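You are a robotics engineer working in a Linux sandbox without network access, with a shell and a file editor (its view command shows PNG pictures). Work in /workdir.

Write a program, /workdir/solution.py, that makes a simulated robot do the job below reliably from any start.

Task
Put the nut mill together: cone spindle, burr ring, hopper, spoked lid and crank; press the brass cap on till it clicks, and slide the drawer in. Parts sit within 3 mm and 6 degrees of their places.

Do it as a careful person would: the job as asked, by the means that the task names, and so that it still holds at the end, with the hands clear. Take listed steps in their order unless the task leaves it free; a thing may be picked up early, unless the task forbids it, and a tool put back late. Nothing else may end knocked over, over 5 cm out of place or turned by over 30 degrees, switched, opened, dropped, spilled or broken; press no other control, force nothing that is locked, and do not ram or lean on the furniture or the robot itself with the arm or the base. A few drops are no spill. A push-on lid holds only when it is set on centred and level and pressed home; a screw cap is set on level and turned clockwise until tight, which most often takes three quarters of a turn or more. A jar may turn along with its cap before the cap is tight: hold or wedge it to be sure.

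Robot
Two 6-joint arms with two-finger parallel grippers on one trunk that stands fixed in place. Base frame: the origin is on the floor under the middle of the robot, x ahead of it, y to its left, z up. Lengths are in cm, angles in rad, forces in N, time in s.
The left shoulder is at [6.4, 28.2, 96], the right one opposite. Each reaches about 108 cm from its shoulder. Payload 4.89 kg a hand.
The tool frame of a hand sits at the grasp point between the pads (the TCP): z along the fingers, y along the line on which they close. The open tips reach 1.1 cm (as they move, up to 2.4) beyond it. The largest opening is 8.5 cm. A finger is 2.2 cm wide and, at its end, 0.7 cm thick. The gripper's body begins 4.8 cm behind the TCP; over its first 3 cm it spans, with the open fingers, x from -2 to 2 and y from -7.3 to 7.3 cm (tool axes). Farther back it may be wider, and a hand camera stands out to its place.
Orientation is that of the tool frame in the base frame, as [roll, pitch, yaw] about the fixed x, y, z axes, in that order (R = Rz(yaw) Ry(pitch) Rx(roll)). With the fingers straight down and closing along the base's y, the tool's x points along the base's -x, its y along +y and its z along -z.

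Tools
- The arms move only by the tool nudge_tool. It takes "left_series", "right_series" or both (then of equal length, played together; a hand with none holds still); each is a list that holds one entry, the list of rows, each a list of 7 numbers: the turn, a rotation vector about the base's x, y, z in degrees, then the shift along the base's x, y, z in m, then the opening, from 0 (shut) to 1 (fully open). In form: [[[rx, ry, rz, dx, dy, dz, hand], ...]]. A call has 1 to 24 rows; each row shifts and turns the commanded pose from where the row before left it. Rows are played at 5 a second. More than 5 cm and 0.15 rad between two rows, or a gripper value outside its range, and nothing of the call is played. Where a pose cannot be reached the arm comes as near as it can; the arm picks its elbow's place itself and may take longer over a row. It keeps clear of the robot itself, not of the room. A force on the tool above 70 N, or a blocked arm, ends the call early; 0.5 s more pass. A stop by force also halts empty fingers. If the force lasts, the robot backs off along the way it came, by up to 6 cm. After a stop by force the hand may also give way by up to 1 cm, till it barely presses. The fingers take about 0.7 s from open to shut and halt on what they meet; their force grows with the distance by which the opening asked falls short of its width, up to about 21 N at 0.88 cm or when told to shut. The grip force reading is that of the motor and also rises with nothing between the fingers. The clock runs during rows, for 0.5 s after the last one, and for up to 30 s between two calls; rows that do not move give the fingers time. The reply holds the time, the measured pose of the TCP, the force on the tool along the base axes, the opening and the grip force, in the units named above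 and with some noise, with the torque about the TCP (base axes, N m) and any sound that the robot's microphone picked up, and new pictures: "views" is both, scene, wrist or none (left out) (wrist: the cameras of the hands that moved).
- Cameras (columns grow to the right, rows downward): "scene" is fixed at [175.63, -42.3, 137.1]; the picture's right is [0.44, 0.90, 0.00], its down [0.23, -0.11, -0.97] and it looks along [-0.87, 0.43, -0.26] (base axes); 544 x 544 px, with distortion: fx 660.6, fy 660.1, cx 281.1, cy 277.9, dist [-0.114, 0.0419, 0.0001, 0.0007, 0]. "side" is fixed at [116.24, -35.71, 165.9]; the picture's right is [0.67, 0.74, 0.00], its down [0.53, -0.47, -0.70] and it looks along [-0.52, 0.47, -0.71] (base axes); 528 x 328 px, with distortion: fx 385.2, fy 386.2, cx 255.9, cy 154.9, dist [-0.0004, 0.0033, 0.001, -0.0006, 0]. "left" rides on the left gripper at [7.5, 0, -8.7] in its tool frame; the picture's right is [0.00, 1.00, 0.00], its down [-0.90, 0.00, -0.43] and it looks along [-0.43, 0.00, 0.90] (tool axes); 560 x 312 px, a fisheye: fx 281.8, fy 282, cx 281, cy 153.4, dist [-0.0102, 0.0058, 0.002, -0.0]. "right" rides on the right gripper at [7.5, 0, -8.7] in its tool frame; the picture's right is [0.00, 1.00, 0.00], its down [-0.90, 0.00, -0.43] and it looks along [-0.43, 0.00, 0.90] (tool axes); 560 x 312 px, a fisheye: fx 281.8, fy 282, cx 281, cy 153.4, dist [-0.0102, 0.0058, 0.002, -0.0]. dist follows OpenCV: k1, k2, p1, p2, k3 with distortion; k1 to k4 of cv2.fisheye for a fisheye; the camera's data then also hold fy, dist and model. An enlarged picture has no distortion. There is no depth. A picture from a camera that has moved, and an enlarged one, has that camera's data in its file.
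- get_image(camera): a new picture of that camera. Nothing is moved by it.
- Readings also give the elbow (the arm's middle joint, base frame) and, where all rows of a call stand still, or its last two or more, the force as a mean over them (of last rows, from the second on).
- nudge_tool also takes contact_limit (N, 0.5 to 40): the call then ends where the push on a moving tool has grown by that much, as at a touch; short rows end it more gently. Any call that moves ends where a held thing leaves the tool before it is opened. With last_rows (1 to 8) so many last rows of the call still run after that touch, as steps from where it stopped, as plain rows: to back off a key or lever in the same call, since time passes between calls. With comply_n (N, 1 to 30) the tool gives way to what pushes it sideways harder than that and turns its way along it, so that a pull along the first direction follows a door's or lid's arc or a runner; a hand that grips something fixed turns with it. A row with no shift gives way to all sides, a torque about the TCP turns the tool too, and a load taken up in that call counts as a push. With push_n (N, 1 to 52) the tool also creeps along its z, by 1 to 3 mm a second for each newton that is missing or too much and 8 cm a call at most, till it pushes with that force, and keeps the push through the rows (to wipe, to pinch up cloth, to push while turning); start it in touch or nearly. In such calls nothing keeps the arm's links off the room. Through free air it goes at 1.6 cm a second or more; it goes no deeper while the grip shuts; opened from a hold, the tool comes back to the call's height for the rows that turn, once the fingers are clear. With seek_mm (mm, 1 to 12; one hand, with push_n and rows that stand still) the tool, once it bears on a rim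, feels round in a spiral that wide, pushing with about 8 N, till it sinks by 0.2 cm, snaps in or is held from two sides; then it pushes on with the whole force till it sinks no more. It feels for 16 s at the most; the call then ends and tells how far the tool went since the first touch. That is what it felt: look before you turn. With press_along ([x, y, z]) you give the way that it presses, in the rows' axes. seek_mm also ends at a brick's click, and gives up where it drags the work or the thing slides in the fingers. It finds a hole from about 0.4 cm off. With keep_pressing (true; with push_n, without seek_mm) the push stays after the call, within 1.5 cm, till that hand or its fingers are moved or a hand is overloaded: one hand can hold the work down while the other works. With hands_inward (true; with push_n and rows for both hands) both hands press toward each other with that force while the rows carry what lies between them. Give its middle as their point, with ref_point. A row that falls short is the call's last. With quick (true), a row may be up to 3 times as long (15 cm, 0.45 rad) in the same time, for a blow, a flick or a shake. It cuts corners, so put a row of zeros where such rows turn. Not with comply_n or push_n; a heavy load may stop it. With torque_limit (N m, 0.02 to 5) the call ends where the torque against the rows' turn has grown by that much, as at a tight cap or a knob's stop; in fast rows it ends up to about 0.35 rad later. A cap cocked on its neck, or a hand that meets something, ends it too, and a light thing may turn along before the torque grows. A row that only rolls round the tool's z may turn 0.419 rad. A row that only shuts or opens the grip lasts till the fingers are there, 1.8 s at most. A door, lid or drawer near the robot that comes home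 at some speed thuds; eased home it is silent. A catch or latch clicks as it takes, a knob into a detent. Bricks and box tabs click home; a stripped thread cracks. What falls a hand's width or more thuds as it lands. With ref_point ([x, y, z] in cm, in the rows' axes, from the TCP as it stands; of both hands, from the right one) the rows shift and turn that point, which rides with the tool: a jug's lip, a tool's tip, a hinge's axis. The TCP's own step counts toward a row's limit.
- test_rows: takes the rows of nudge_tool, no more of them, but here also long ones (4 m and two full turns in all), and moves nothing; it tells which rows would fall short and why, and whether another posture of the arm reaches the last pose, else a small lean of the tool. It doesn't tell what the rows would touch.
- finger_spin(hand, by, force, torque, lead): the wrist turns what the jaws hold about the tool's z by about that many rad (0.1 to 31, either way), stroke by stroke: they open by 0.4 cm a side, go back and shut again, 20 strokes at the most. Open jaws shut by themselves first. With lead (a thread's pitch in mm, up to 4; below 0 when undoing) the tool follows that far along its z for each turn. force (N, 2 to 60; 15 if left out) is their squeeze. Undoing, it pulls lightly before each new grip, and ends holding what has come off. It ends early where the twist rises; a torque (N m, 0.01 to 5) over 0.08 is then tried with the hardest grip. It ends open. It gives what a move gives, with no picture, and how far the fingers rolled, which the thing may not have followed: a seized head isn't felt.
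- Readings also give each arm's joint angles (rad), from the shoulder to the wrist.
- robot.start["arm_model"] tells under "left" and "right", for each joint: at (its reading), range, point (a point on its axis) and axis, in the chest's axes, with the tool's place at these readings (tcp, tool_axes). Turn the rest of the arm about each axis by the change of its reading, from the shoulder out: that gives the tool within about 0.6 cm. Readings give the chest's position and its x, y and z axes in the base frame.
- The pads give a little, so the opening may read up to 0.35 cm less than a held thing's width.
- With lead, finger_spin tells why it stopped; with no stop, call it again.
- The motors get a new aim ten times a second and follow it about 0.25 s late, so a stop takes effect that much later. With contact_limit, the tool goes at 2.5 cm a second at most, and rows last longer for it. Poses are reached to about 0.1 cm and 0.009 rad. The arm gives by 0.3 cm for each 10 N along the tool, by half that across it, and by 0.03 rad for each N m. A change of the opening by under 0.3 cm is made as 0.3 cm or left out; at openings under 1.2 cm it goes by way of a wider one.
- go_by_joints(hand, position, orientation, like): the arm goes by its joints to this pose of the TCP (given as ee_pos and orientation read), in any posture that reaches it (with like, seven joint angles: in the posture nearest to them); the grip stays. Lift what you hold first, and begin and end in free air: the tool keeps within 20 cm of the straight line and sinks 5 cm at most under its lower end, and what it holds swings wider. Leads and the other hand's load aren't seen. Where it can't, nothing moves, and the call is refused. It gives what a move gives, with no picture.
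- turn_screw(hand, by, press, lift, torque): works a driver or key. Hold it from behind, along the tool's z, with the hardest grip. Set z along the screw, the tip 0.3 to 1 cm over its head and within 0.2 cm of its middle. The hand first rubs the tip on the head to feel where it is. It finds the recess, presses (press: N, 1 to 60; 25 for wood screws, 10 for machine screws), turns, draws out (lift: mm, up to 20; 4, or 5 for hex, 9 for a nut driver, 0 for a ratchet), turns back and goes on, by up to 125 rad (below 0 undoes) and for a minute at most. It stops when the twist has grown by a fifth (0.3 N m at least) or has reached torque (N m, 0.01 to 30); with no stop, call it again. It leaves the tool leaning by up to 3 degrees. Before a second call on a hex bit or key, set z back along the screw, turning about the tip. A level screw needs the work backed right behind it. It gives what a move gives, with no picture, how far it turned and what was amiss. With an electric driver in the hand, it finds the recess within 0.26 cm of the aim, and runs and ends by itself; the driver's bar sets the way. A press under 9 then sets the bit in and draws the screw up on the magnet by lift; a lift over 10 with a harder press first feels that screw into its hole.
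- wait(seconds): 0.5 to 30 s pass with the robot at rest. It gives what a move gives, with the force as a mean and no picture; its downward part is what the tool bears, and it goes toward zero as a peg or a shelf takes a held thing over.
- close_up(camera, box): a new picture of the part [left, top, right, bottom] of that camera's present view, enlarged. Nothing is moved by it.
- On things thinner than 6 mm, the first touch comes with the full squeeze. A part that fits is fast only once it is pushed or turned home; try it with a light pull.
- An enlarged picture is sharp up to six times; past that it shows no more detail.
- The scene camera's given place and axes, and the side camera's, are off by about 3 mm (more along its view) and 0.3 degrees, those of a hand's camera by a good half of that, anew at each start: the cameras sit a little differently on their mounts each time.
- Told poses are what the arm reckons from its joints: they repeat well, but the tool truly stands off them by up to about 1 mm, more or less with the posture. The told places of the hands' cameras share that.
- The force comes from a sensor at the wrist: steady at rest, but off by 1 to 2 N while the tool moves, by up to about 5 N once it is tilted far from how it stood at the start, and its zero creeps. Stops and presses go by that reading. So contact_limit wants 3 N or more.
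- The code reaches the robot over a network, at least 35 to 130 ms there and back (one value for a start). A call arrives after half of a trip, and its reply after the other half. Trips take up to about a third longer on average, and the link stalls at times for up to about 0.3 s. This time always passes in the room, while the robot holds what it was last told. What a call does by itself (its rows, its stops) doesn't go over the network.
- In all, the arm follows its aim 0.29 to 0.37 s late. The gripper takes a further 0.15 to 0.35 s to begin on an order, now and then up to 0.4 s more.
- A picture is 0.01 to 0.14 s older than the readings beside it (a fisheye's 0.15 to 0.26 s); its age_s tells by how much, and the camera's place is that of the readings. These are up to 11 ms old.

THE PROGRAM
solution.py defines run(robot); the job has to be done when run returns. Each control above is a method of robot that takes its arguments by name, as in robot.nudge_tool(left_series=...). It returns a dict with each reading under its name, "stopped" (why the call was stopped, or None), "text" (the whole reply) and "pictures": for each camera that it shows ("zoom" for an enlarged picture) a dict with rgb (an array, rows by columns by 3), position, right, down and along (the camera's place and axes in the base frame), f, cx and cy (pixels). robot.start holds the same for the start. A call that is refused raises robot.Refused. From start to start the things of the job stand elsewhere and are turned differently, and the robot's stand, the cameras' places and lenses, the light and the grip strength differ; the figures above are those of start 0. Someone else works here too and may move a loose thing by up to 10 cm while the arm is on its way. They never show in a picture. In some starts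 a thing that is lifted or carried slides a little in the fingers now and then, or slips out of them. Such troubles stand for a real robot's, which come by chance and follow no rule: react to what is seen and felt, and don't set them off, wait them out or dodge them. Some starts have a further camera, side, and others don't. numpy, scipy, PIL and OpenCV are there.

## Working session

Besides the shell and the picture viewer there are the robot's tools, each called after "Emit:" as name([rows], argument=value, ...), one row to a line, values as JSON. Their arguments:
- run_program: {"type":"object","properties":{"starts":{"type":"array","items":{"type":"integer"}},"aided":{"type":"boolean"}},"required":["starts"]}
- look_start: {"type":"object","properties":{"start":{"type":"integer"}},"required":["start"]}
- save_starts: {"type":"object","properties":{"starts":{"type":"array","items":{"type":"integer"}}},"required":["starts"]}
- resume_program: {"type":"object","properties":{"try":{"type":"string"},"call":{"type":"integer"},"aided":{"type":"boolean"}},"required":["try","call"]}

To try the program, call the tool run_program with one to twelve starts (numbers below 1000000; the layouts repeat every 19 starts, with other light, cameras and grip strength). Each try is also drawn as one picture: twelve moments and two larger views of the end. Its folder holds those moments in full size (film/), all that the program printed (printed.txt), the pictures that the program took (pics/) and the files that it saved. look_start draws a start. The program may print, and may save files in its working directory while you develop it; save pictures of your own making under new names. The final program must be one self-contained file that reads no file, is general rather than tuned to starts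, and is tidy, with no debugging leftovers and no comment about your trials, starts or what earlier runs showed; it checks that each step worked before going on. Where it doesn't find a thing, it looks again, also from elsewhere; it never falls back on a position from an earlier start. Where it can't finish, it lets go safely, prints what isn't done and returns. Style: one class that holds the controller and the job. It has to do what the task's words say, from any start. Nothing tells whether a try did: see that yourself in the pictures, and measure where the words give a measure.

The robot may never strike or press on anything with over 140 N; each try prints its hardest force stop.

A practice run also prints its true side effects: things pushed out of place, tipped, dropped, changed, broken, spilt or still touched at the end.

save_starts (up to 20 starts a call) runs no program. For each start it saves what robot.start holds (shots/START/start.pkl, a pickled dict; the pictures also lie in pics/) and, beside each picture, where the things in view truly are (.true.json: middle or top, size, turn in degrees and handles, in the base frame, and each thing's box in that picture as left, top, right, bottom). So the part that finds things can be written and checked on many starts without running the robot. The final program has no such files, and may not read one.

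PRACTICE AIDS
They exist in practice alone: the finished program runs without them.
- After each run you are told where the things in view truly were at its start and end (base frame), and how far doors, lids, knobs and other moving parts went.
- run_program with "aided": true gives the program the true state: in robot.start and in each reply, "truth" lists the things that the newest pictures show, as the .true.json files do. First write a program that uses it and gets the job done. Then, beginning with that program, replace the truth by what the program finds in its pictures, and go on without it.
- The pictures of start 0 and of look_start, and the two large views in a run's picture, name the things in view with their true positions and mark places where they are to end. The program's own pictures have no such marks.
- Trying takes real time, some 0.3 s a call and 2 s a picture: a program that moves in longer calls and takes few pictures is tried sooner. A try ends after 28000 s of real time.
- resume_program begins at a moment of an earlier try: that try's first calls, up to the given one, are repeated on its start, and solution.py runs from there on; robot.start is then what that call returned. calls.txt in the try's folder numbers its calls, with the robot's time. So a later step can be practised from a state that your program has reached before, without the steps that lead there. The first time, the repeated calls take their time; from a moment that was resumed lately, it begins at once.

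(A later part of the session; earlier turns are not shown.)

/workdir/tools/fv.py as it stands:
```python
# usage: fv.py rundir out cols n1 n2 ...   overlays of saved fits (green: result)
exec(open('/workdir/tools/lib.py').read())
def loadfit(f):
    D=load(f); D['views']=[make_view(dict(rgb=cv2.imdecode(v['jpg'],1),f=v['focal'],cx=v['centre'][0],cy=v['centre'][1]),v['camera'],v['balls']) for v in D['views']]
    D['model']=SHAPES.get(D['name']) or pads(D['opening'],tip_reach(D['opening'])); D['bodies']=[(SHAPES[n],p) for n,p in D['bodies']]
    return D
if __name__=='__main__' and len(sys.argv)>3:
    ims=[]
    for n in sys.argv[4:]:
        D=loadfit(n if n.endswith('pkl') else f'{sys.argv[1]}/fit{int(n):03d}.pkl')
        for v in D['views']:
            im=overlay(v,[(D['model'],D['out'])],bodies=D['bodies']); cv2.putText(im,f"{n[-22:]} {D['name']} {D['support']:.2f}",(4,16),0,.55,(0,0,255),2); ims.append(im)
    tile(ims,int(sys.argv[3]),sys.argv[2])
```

Emit:
run_program(starts=[32], aided=true)

```text
start 32: the program ran to its end; ended at 532 s after 236 calls; force stops 0; side effects: none; picture: runs/013_start32/film.png
truly, at the start (base frame, cm): nut mill case middle [63.9, 4.7, 94.2], turned -93.0 degrees; cone spindle middle [72.0, 17.2, 97.1], turned -95.0 degrees; burr ring middle [49.4, -7.3, 91.2], turned 117.0 degrees; hopper middle [61.3, -11.8, 92.7], turned -99.0 degrees; spoked lid middle [64.8, -26.0, 91.3], turned -157.0 degrees; crank middle [56.4, 26.7, 92.0], turned -106.0 degrees; mill drawer middle [50.2, 10.2, 92.2], turned 172.0 degrees; brass cap middle [54.6, 35.9, 90.9], turned -73.0 degrees; spindle block middle [72.0, 17.2, 90.9], turned -95.0 degrees; teaspoon middle [78.5, -22.0, 90.7], turned -82.0 degrees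; dried date middle [80.2, -5.6, 91.5], turned -95.0 degrees; drinking glass middle [84.5, 6.0, 95.5], turned -90.0 degrees
truly, at the end (base frame, cm): nut mill case middle [63.9, 4.7, 94.2], turned -93.0 degrees; cone spindle middle [63.9, 4.6, 101.7], turned 166.0 degrees; burr ring middle [63.8, 4.7, 98.5], turned 87.0 degrees; hopper middle [63.9, 4.7, 101.2], turned 77.0 degrees; spoked lid middle [63.9, 4.6, 104.6], turned 144.0 degrees; crank middle [62.8, 0.5, 107.8], turned -104.0 degrees; mill drawer middle [58.3, 5.0, 93.2], turned -94.0 degrees; brass cap middle [63.9, 4.5, 108.3], turned 48.0 degrees
truly, parts that move: hanging ring turns from -80 (shut) to 80 (open) degrees: -0 at the start, -0 to -0 on the way, -0 at the end; kitchen scale tare button slides from 0 (shut) to 2 (open) mm: -0 at the start, -0 to -0 on the way, -0 at the end
p t398 left head 90->210 tilt 25 cpu 1.3
   fit029 cap sup 0.94 [54.37 36.01 90.01] yaw 0.0 lean 0.0 d [-0.44 -0.    0.01] r [-0.  0. -0.]
   t410 [6] stop=None p [54.38 35.57 92.93] off [ 0.01  0.01 -0.01] F [-0.8, 0.5, -0.3] T [-0.12, -0.05, 0.03] op 3.74
   fit030 cap sup 0.94 [54.16 36.   92.95] yaw -0.3 lean 0.1 d [-0.16 -0.01  0.01] r [ 0.12 -0.06 -0.34]
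   fit031 cap sup 0.95 [ 65.38   5.92 109.57] yaw 120.5 lean 0.2 d [-0.09 -0.01 -0.03] r [-0.26  0.29  0.06]
   fit032 spindle sup 0.79 [63.82  4.46 95.13] yaw -14.2 lean 0.1 d [ 0.11 -0.44  0.01] r [-0.11 -0.01  0.29]
   t424 [4.0] stop=None p [ 64.18   4.84 112.01] off [ 0.    0.03 -0.01] F [-0.4, -0.2, 0.7] T [0.07, -0.13, 0.0] op 2.07
   t425 [4.0] stop=None p [ 64.19   4.84 111.77] off [0.01 0.03 0.05] F [-0.1, -0.5, 0.7] T [0.11, -0.07, -0.02] op 2.07
   t430 [4.0] stop=in row 15 (left hand): touch p [ 64.17   4.85 110.47] off [-0.01  0.04  0.2 ] F [-0.7, -0.4, 1.8] T [0.09, -0.12, 0.0] op 2.07
   t432 [20, [0, 0, -1]] stop=None p [ 64.2    4.86 110.32] off [ 0.03  0.03 -0.15] F [-0.4, 0.0, 18.7] T [0.05, -0.08, -0.02] op 2.07
PLAN drawer t437 left head 262->-3 tilt 25 cpu 0.5
   fit033 drawer sup 0.98 [49.98  8.24 89.93] yaw 82.2 lean 0.0 d [-0.15 -0.13 -0.07] r [-0.   -0.   -0.25]
   t448 [6] stop=None p [50.36 11.04 92.85] off [-0.01 -0.04  0.06] F [-0.6, -0.6, 1.8] T [0.24, -0.14, 0.0] op 8.5
   fit034 drawer sup 0.92 [49.99  8.18 92.85] yaw 82.2 lean 0.2 d [ 0.05 -0.07 -0.02] r [-0.21 -0.12  0.07]
   fit035 drawer sup 0.94 [52.06  5.34 94.16] yaw 176.4 lean 0.2 d [-0.09  0.07  0.02] r [ 0.03  0.   -0.08]
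   fit036 case sup 0.78 [64.    4.83 89.98] yaw 176.7 lean 0.0 d [ 0.26  0.2  -0.  ] r [ 0.   -0.   -0.09]
   t471 [4.0] stop=None p [49.44  5.54 94.04] off [ 0.   -0.02 -0.04] F [0.1, -0.4, 0.4] T [0.09, 0.06, 0.03] op 7.22
   t472 [4.0] stop=None p [49.73  5.53 94.14] off [-0.01 -0.01  0.06] F [-0.3, -0.3, 0.4] T [0.07, 0.01, 0.02] op 7.22
   t489 [4.0] stop=in row 18 (left hand): touch p [56.28  5.07 94.1 ] off [ 0.01 -0.09  0.02] F [-0.6, 0.4, 0.1] T [0.06, -0.08, 0.07] op 7.22
PLAN drawer t493 right head -3->-3 tilt 60 cpu 0.2
   fit037 drawer sup 0.72 [58.57  5.06 91.02] yaw 177.4 lean 0.1 d [-0.49  0.03 -0.12] r [-0.  -0.   0.5]
   t516 [6] stop=None p [49.26  5.46 94.21] off [-0.   -0.02 -0.08] F [-0.5, -3.7, 1.3] T [0.26, 0.15, 0.56] op 3.55
   t520 [5] stop=in row 11 (right hand): touch p [50.47  5.4  94.33] off [-4.18  0.25  0.1 ] F [1.3, -3.3, 2.6] T [0.23, 0.17, 0.53] op 1.79
```

View /workdir/runs/013_start32/film.png

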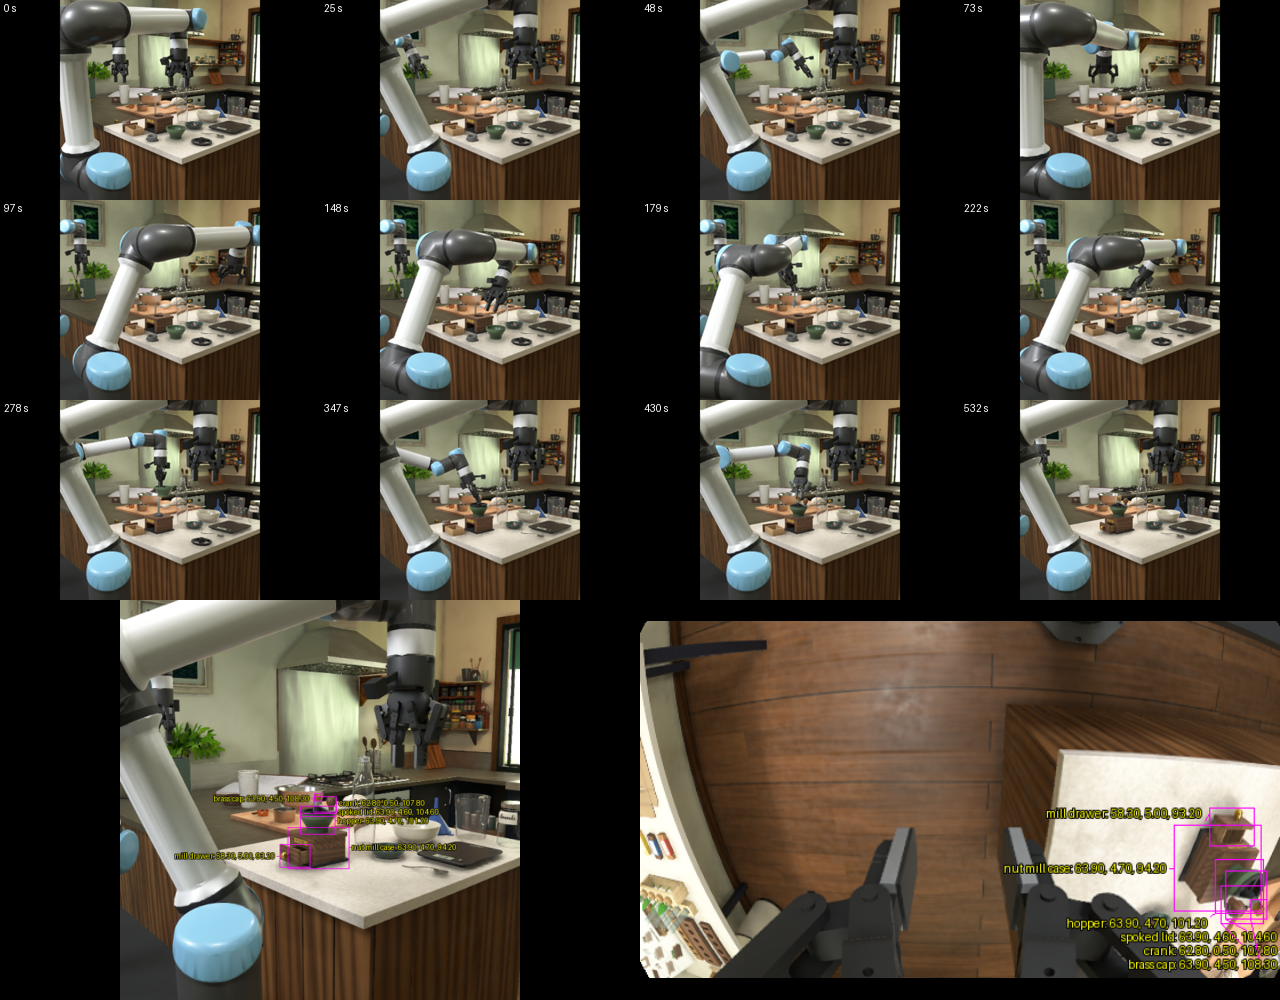

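```bash
cd /workdir && sed -n '/PLAN hopper/,/PLAN cap/p' runs/013_start32/printed.txt | cut -c1-200; python3 tools/fv.py runs/013_start32 /tmp/o.png 3 27 28 32 35 36 37
```

```text
PLAN hopper t241 left head -15->162 tilt -0 cpu 2.0
   fit016 hopper sup 0.88 [ 61.35 -11.58  89.97] yaw 0.0 lean 0.0 d [ 0.18  0.11 -0.03] r [ 0. -0.  0.]
   t265 [6] stop=None p [ 60.11 -16.14  96.88] off [0.   0.06 0.  ] F [-0.3, -0.1, 0.0] T [0.02, -0.04, 0.03] op 2.18
   fit017 hopper sup 0.92 [ 61.41 -11.55  92.93] yaw 0.1 lean 0.5 d [0.01 0.05 0.01] r [-0.35  0.12  0.03]
   fit018 hopper sup 0.90 [ 66.62   3.78 109.39] yaw 176.2 lean 0.5 d [-0.11  0.01 -0.04] r [ 0.35 -0.05 -0.32]
   fit019 case sup 0.89 [63.74  4.63 89.98] yaw 176.8 lean 0.0 d [-0.21 -0.04 -0.  ] r [-0.   -0.   -0.27]
   fit020 ring sup 0.94 [63.72  4.62 97.3 ] yaw -3.1 lean 0.2 d [-0.01 -0.06 -0.01] r [ 0.   -0.    0.11]
   t286 [4.0] stop=None p [ 65.37   9.18 107.24] off [ 0.   -0.06 -0.02] F [0.0, 0.1, -0.8] T [0.07, -0.02, 0.03] op 0.43
   t287 [4.0] stop=None p [ 65.34   9.19 106.96] off [-0.03 -0.05 -0.  ] F [-0.3, 0.1, -1.0] T [0.05, -0.06, 0.03] op 0.43
   t293 [4.0] stop=in row 19 (left hand): touch p [ 65.36   9.27 105.34] off [-0.01  0.03  0.23] F [-0.1, -0.2, 0.6] T [0.05, 0.01, 0.02] op 0.43
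PLAN lid t296 left head 15->-48 tilt 25 cpu 1.1
   fit021 lid sup 0.92 [ 64.81 -25.77  90.  ] yaw -0.0 lean 0.0 d [0.12 0.14 0.  ] r [ 0.  0. -0.]
   t311 [6] stop=None p [ 64.43 -25.83  93.95] off [0.04 0.06 0.  ] F [0.1, -0.2, 0.7] T [0.0, 0.04, 0.04] op 4.41
   fit022 lid sup 0.94 [ 64.75 -25.7   92.94] yaw -0.4 lean 0.5 d [-0.05  0.13 -0.  ] r [ 0.41  0.11 -0.47]
   fit023 lid sup 0.93 [ 62.35   6.01 109.58] yaw -63.2 lean 0.2 d [ 0.04 -0.03  0.  ] r [-0.12  0.08  0.02]
   fit024 spindle sup 0.89 [64.04  4.84 95.12] yaw -15.5 lean 0.2 d [ 0.37  0.27 -0.01] r [ 0.13 -0.18  2.65]
   t334 [4.0] stop=None p [ 63.62   5.05 113.04] off [-0.04  0.02 -0.03] F [0.2, -0.7, 0.1] T [0.19, 0.04, 0.0] op 2.57
   t335 [4.0] stop=None p [ 63.68   5.04 112.85] off [0.02 0.01 0.08] F [-0.3, -1.1, 1.0] T [0.28, 0.01, 0.03] op 2.57
   t350 [4.0] stop=in row 11 (left hand): touch p [ 63.68   5.03 107.26] off [ 0.02 -0.    0.29] F [-0.3, -1.0, 3.0] T [0.33, -0.07, 0.03] op 2.57
PLAN crank t354 left head 74->75 tilt 25 cpu 1.1
   fit025 crank sup 0.90 [57.36 30.75 90.  ] yaw -106.0 lean 0.0 d [-0.4   0.08 -0.  ] r [0.   0.   0.05]
   t371 [6] stop=None p [57.27 30.3  93.23] off [ 0.03 -0.02 -0.03] F [-0.7, 0.0, -0.1] T [-0.06, -0.07, 0.02] op 4.02
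   fit026 crank sup 0.97 [57.25 30.82 92.88] yaw -105.2 lean 1.7 d [-0.14  0.09 -0.09] r [1.44 0.82 0.81]
   fit027 crank sup 0.94 [ 63.48   2.88 109.65] yaw -105.4 lean 0.6 d [-0.01 -0.01  0.11] r [ 0.01 -0.52  0.3 ]
   fit028 spindle sup 0.96 [63.72  4.9  95.12] yaw -14.5 lean 0.2 d [-0.32  0.06 -0.  ] r [0.01 0.12 0.95]
   t384 [4.0] stop=None p [ 63.8    4.34 112.35] off [ 0.03 -0.07  0.02] F [-0.3, 0.2, -0.7] T [-0.04, -0.03, 0.05] op 2.5
   t385 [4.0] stop=None p [ 63.73   4.45 112.02] off [-0.04  0.04 -0.01] F [-0.3, 0.2, -0.7] T [-0.04, -0.02, 0.06] op 2.5
   t394 [4.0] stop=in row 6 (left hand): touch p [ 63.72   4.36 109.24] off [-0.05 -0.05  0.16] F [-0.3, 0.5, 0.8] T [-0.04, -0.03, 0.05] op 2.5
PLAN cap t398 left head 90->210 tilt 25 cpu 1.3
```

View /tmp/o.png

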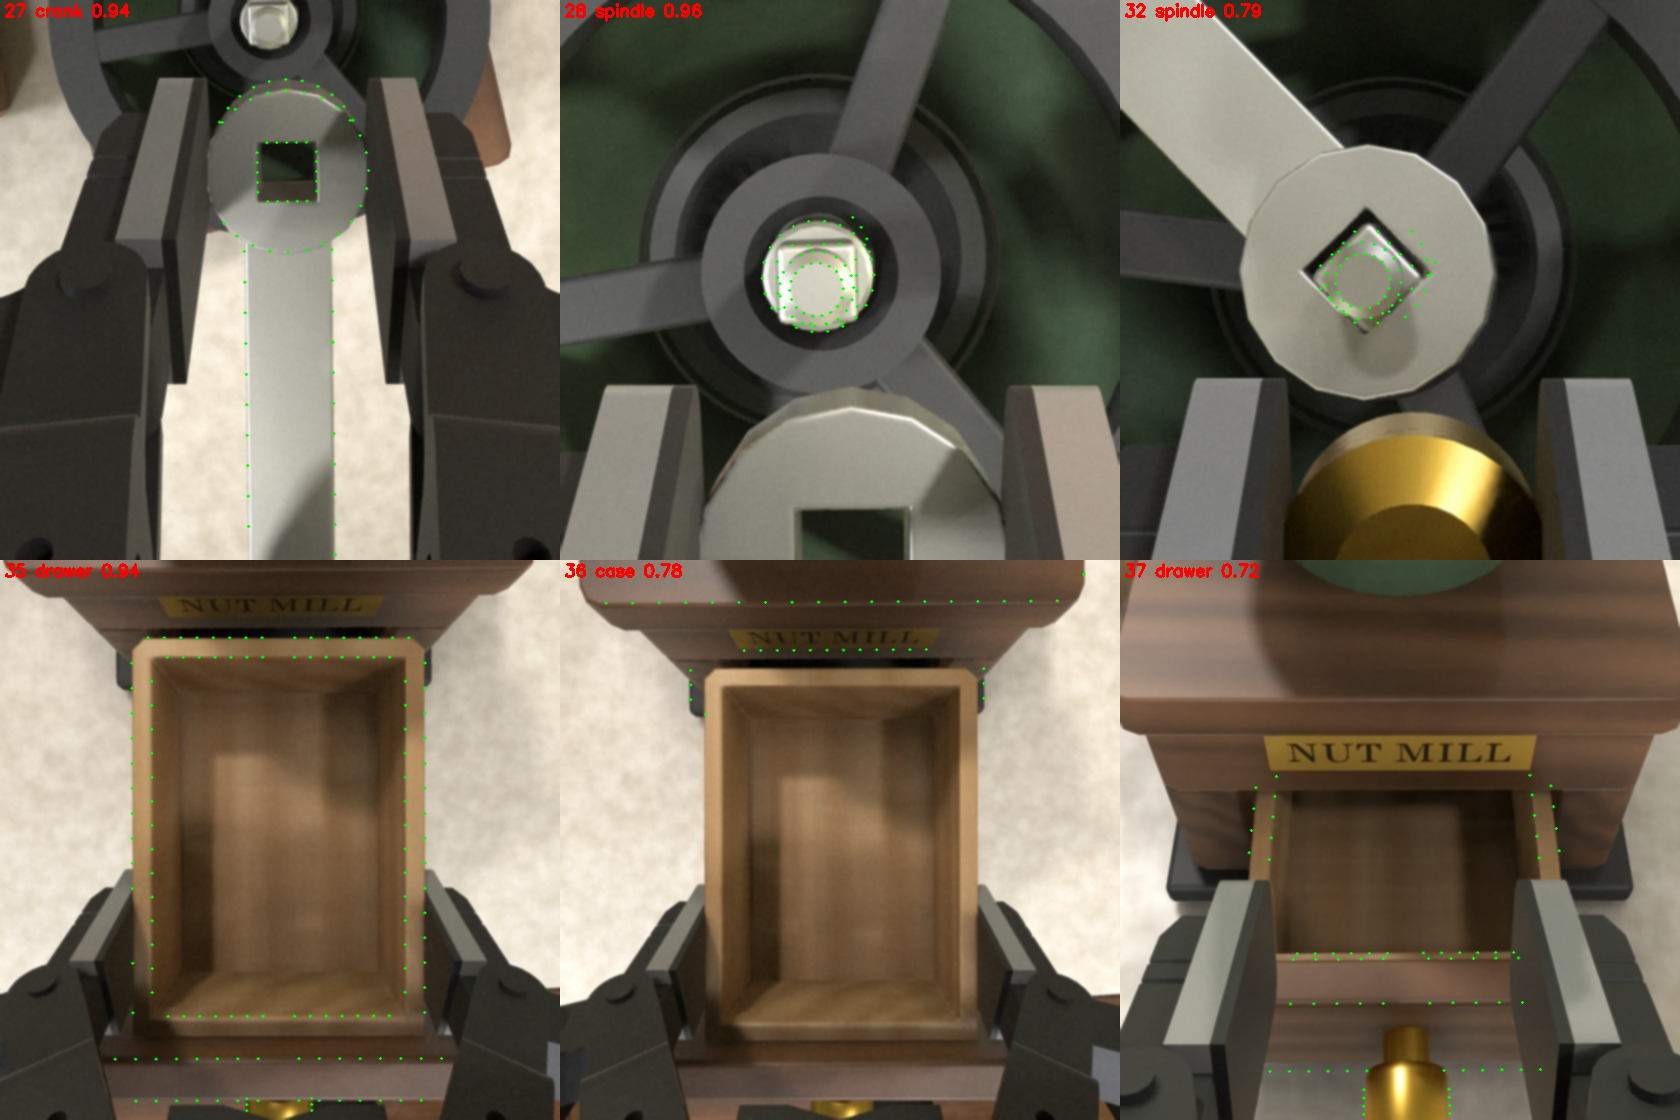

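```bash
cd /workdir && awk '$2>425 && $2<440' runs/013_start32/calls.txt; awk '$2>510' runs/013_start32/calls.txt; cat dev/base.py | head -40
```

```text
194 425.9 s nudge_tool
195 429.9 s nudge_tool
196 432.2 s nudge_tool
197 434.6 s nudge_tool
198 436.6 s nudge_tool
199 439.5 s nudge_tool
226 510.2 s nudge_tool
227 510.4 s close_up
228 512.2 s nudge_tool
229 513.4 s nudge_tool
230 515.6 s nudge_tool
231 517.7 s nudge_tool
232 520.5 s nudge_tool
233 522.5 s nudge_tool
234 524.4 s nudge_tool
235 530.2 s nudge_tool
236 532.0 s nudge_tool
import numpy as np, cv2, pickle, time
from scipy.spatial.transform import Rotation as Rot
DOWN=np.diag([-1.,1.,-1.])
def rz(a): return Rot.from_euler('z',a,degrees=True).as_matrix()
def ry(a): return Rot.from_euler('y',a,degrees=True).as_matrix()
def rx(a): return Rot.from_euler('x',a,degrees=True).as_matrix()
class B:
    def __init__(s,robot):
        s.r=robot; s.last=robot.start; s.open={h:min(1,robot.start[h+'_opening']/8.5) for h in('left','right')}; s.truth={}; s.n=0
        s.note(robot.start)
    def note(s,rep):
        if 'left_ee_pos' in rep or 'right_ee_pos' in rep:
            s.last={**s.last,**rep}
        tr=rep.get('truth')
        if tr:
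            for t in (tr['things'] if isinstance(tr,dict) else tr): s.truth[t['name']]=t
        return rep
    def pose(s,h):
        return np.array(s.last[h+'_ee_pos'],float),Rot.from_euler('xyz',s.last[h+'_orientation']).as_matrix()
    def rows(s,h,p,R=None,op=None,step=4.0,rstep=0.13):
        p0,R0=s.pose(h)
        if R is None: R=R0
        if op is not None: s.open[h]=op
        d=np.array(p,float)-p0; rv=Rot.from_matrix(R@R0.T).as_rotvec()
        n=max(1,int(np.ceil(max(np.linalg.norm(d)/step,np.linalg.norm(rv)/rstep))))
        return [[*np.degrees(rv/n).tolist(),*(d/n/100).tolist(),s.open[h]] for i in range(n)]
    def play(s,h,rows,**k):
        k.setdefault('views','none')
        for i in range(0,len(rows),24):
            rep=s.note(s.r.nudge_tool(**{h+'_series':[rows[i:i+24]]},**k))
            if rep['stopped']: print('STOP',rep['stopped']); break
        return rep
    def go(s,h,p,R=None,op=None,step=4.0,rstep=0.13,**k):
        return s.play(h,s.rows(h,p,R,op,step,rstep),**k)
    def hold(s,h,n=2,op=None,**k):
        if op is not None: s.open[h]=op
        return s.play(h,[[0,0,0,0,0,0,s.open[h]]]*n,**k)
    def save(s,name,pic):
        pickle.dump((pic,{k:v for k,v in s.last.items() if k not in('pictures','text')}),open(name+'.pkl','wb'))
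    def state(s,h,tag=''):
```

```bash
cd /workdir && cat > solution.py <<'EOF'
def run(robot):
    z=[[[0,0,0,0,0,0,0]]*8]
    for f in (12,20,26,32,38):
        r=robot.nudge_tool(left_series=z,push_n=f,press_along=[0,0,-1],views='none')
        print(f,r['left_ee_pos'],r['left_contact_force'],r['left_opening'],[k for k in r if not k.startswith(('left','right'))], r['stopped'])
        print([l for l in r['text'].splitlines() if not l.startswith(('left','right','chest'))])
    r=robot.nudge_tool(left_series=[[[0,0,0,0,0,0.001,0]]*10],views='wrist')
    print(r['left_ee_pos'],r['left_contact_force'],r['text'][-300:])
EOF
```

```text
(no output)
```

Emit:
resume_program(try="013_start32", call=195)

```text
start 32: the program ran to its end; ended at 444 s after 6 calls; force stops 0; side effects: mill crank is still touched; mill cap is still touched; picture: runs/014_start32/film.png
truly, at the start (base frame, cm): nut mill case middle [63.9, 4.7, 94.2], turned -93.0 degrees; cone spindle middle [72.0, 17.2, 97.1], turned -95.0 degrees; burr ring middle [49.4, -7.3, 91.2], turned 117.0 degrees; hopper middle [61.3, -11.8, 92.7], turned -99.0 degrees; spoked lid middle [64.8, -26.0, 91.3], turned -157.0 degrees; crank middle [56.4, 26.7, 92.0], turned -106.0 degrees; mill drawer middle [50.2, 10.2, 92.2], turned 172.0 degrees; brass cap middle [54.6, 35.9, 90.9], turned -73.0 degrees; spindle block middle [72.0, 17.2, 90.9], turned -95.0 degrees; teaspoon middle [78.5, -22.0, 90.7], turned -82.0 degrees; dried date middle [80.2, -5.6, 91.5], turned -95.0 degrees; drinking glass middle [84.5, 6.0, 95.5], turned -90.0 degrees
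truly, at the end (base frame, cm): nut mill case middle [63.9, 4.7, 94.2], turned -93.0 degrees; cone spindle middle [63.9, 4.7, 101.7], turned 166.0 degrees; burr ring middle [63.8, 4.7, 98.5], turned 87.0 degrees; hopper middle [63.9, 4.7, 101.2], turned 77.0 degrees; spoked lid middle [63.9, 4.6, 104.6], turned 144.0 degrees; crank middle [62.8, 0.6, 107.9], turned -104.0 degrees; mill drawer middle [50.2, 10.2, 92.2], turned 172.0 degrees; brass cap middle [63.9, 4.6, 108.3], turned 50.0 degrees; spindle block middle [72.0, 17.2, 90.9], turned -95.0 degrees; drinking glass middle [84.5, 6.0, 95.5], turned -90.0 degrees; dried date middle [80.2, -5.6, 91.5], turned -95.0 degrees; dried date middle [82.3, -5.7, 91.4], turned -88.0 degrees; date dish middle [82.5, -5.5, 91.4], turned -90.0 degrees; dried date middle [84.8, -5.4, 91.5], turned -82.0 degrees; teaspoon middle [78.5, -22.0, 90.7], turned -82.0 degrees; cream bowl middle [102.0, -0.5, 93.2], turned -90.0 degrees
truly, parts that move: kitchen scale tare button slides from 0 (shut) to 2 (open) mm: -0 at the start, -0 to -0 on the way, -0 at the end
12 [64.21, 4.86, 110.33] [-1.4, 0.4, 12.5] 2.07 ['stopped', 'text', 'time', 'chest position', 'chest axes', 'heard', 'pictures'] None
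['time: 432.2', 'heard: snap']
20 [64.17, 4.85, 110.31] [-0.3, 0.4, 21.1] 2.07 ['stopped', 'text', 'time', 'chest position', 'chest axes', 'pictures'] None
['time: 434.6']
26 [64.19, 4.91, 110.03] [-0.4, 0.3, 25.9] 2.07 ['stopped', 'text', 'time', 'chest position', 'chest axes', 'pictures'] None
['time: 436.9']
32 [64.17, 4.9, 109.95] [-0.3, 1.5, 31.2] 2.07 ['stopped', 'text', 'time', 'chest position', 'chest axes', 'pictures'] None
['time: 439.3']
38 [64.18, 4.93, 109.9] [-0.4, 2.0, 36.8] 2.07 ['stopped', 'text', 'time', 'chest position', 'chest axes', 'pictures'] None
['time: 441.7']
[64.19, 4.88, 109.9] [-0.1, 0.9, 17.0] ight_finger_force: 0.1
right_joint angles: [-0.611, -0.419, 0.0, 1.642, 1.227, 1.571, -0.613]
right_elbow: [-7.78, -31.5, 134.79]
left joints allow a turn about the tool's z of: [3.665, -2.269]
chest position: [-0.02, 0.0, 95.99]
chest axes: [[1.0, 0.0, 0.0003], [0.0, 1.0, 0.0], [-0.0003, 0.0, 1.0]]
```

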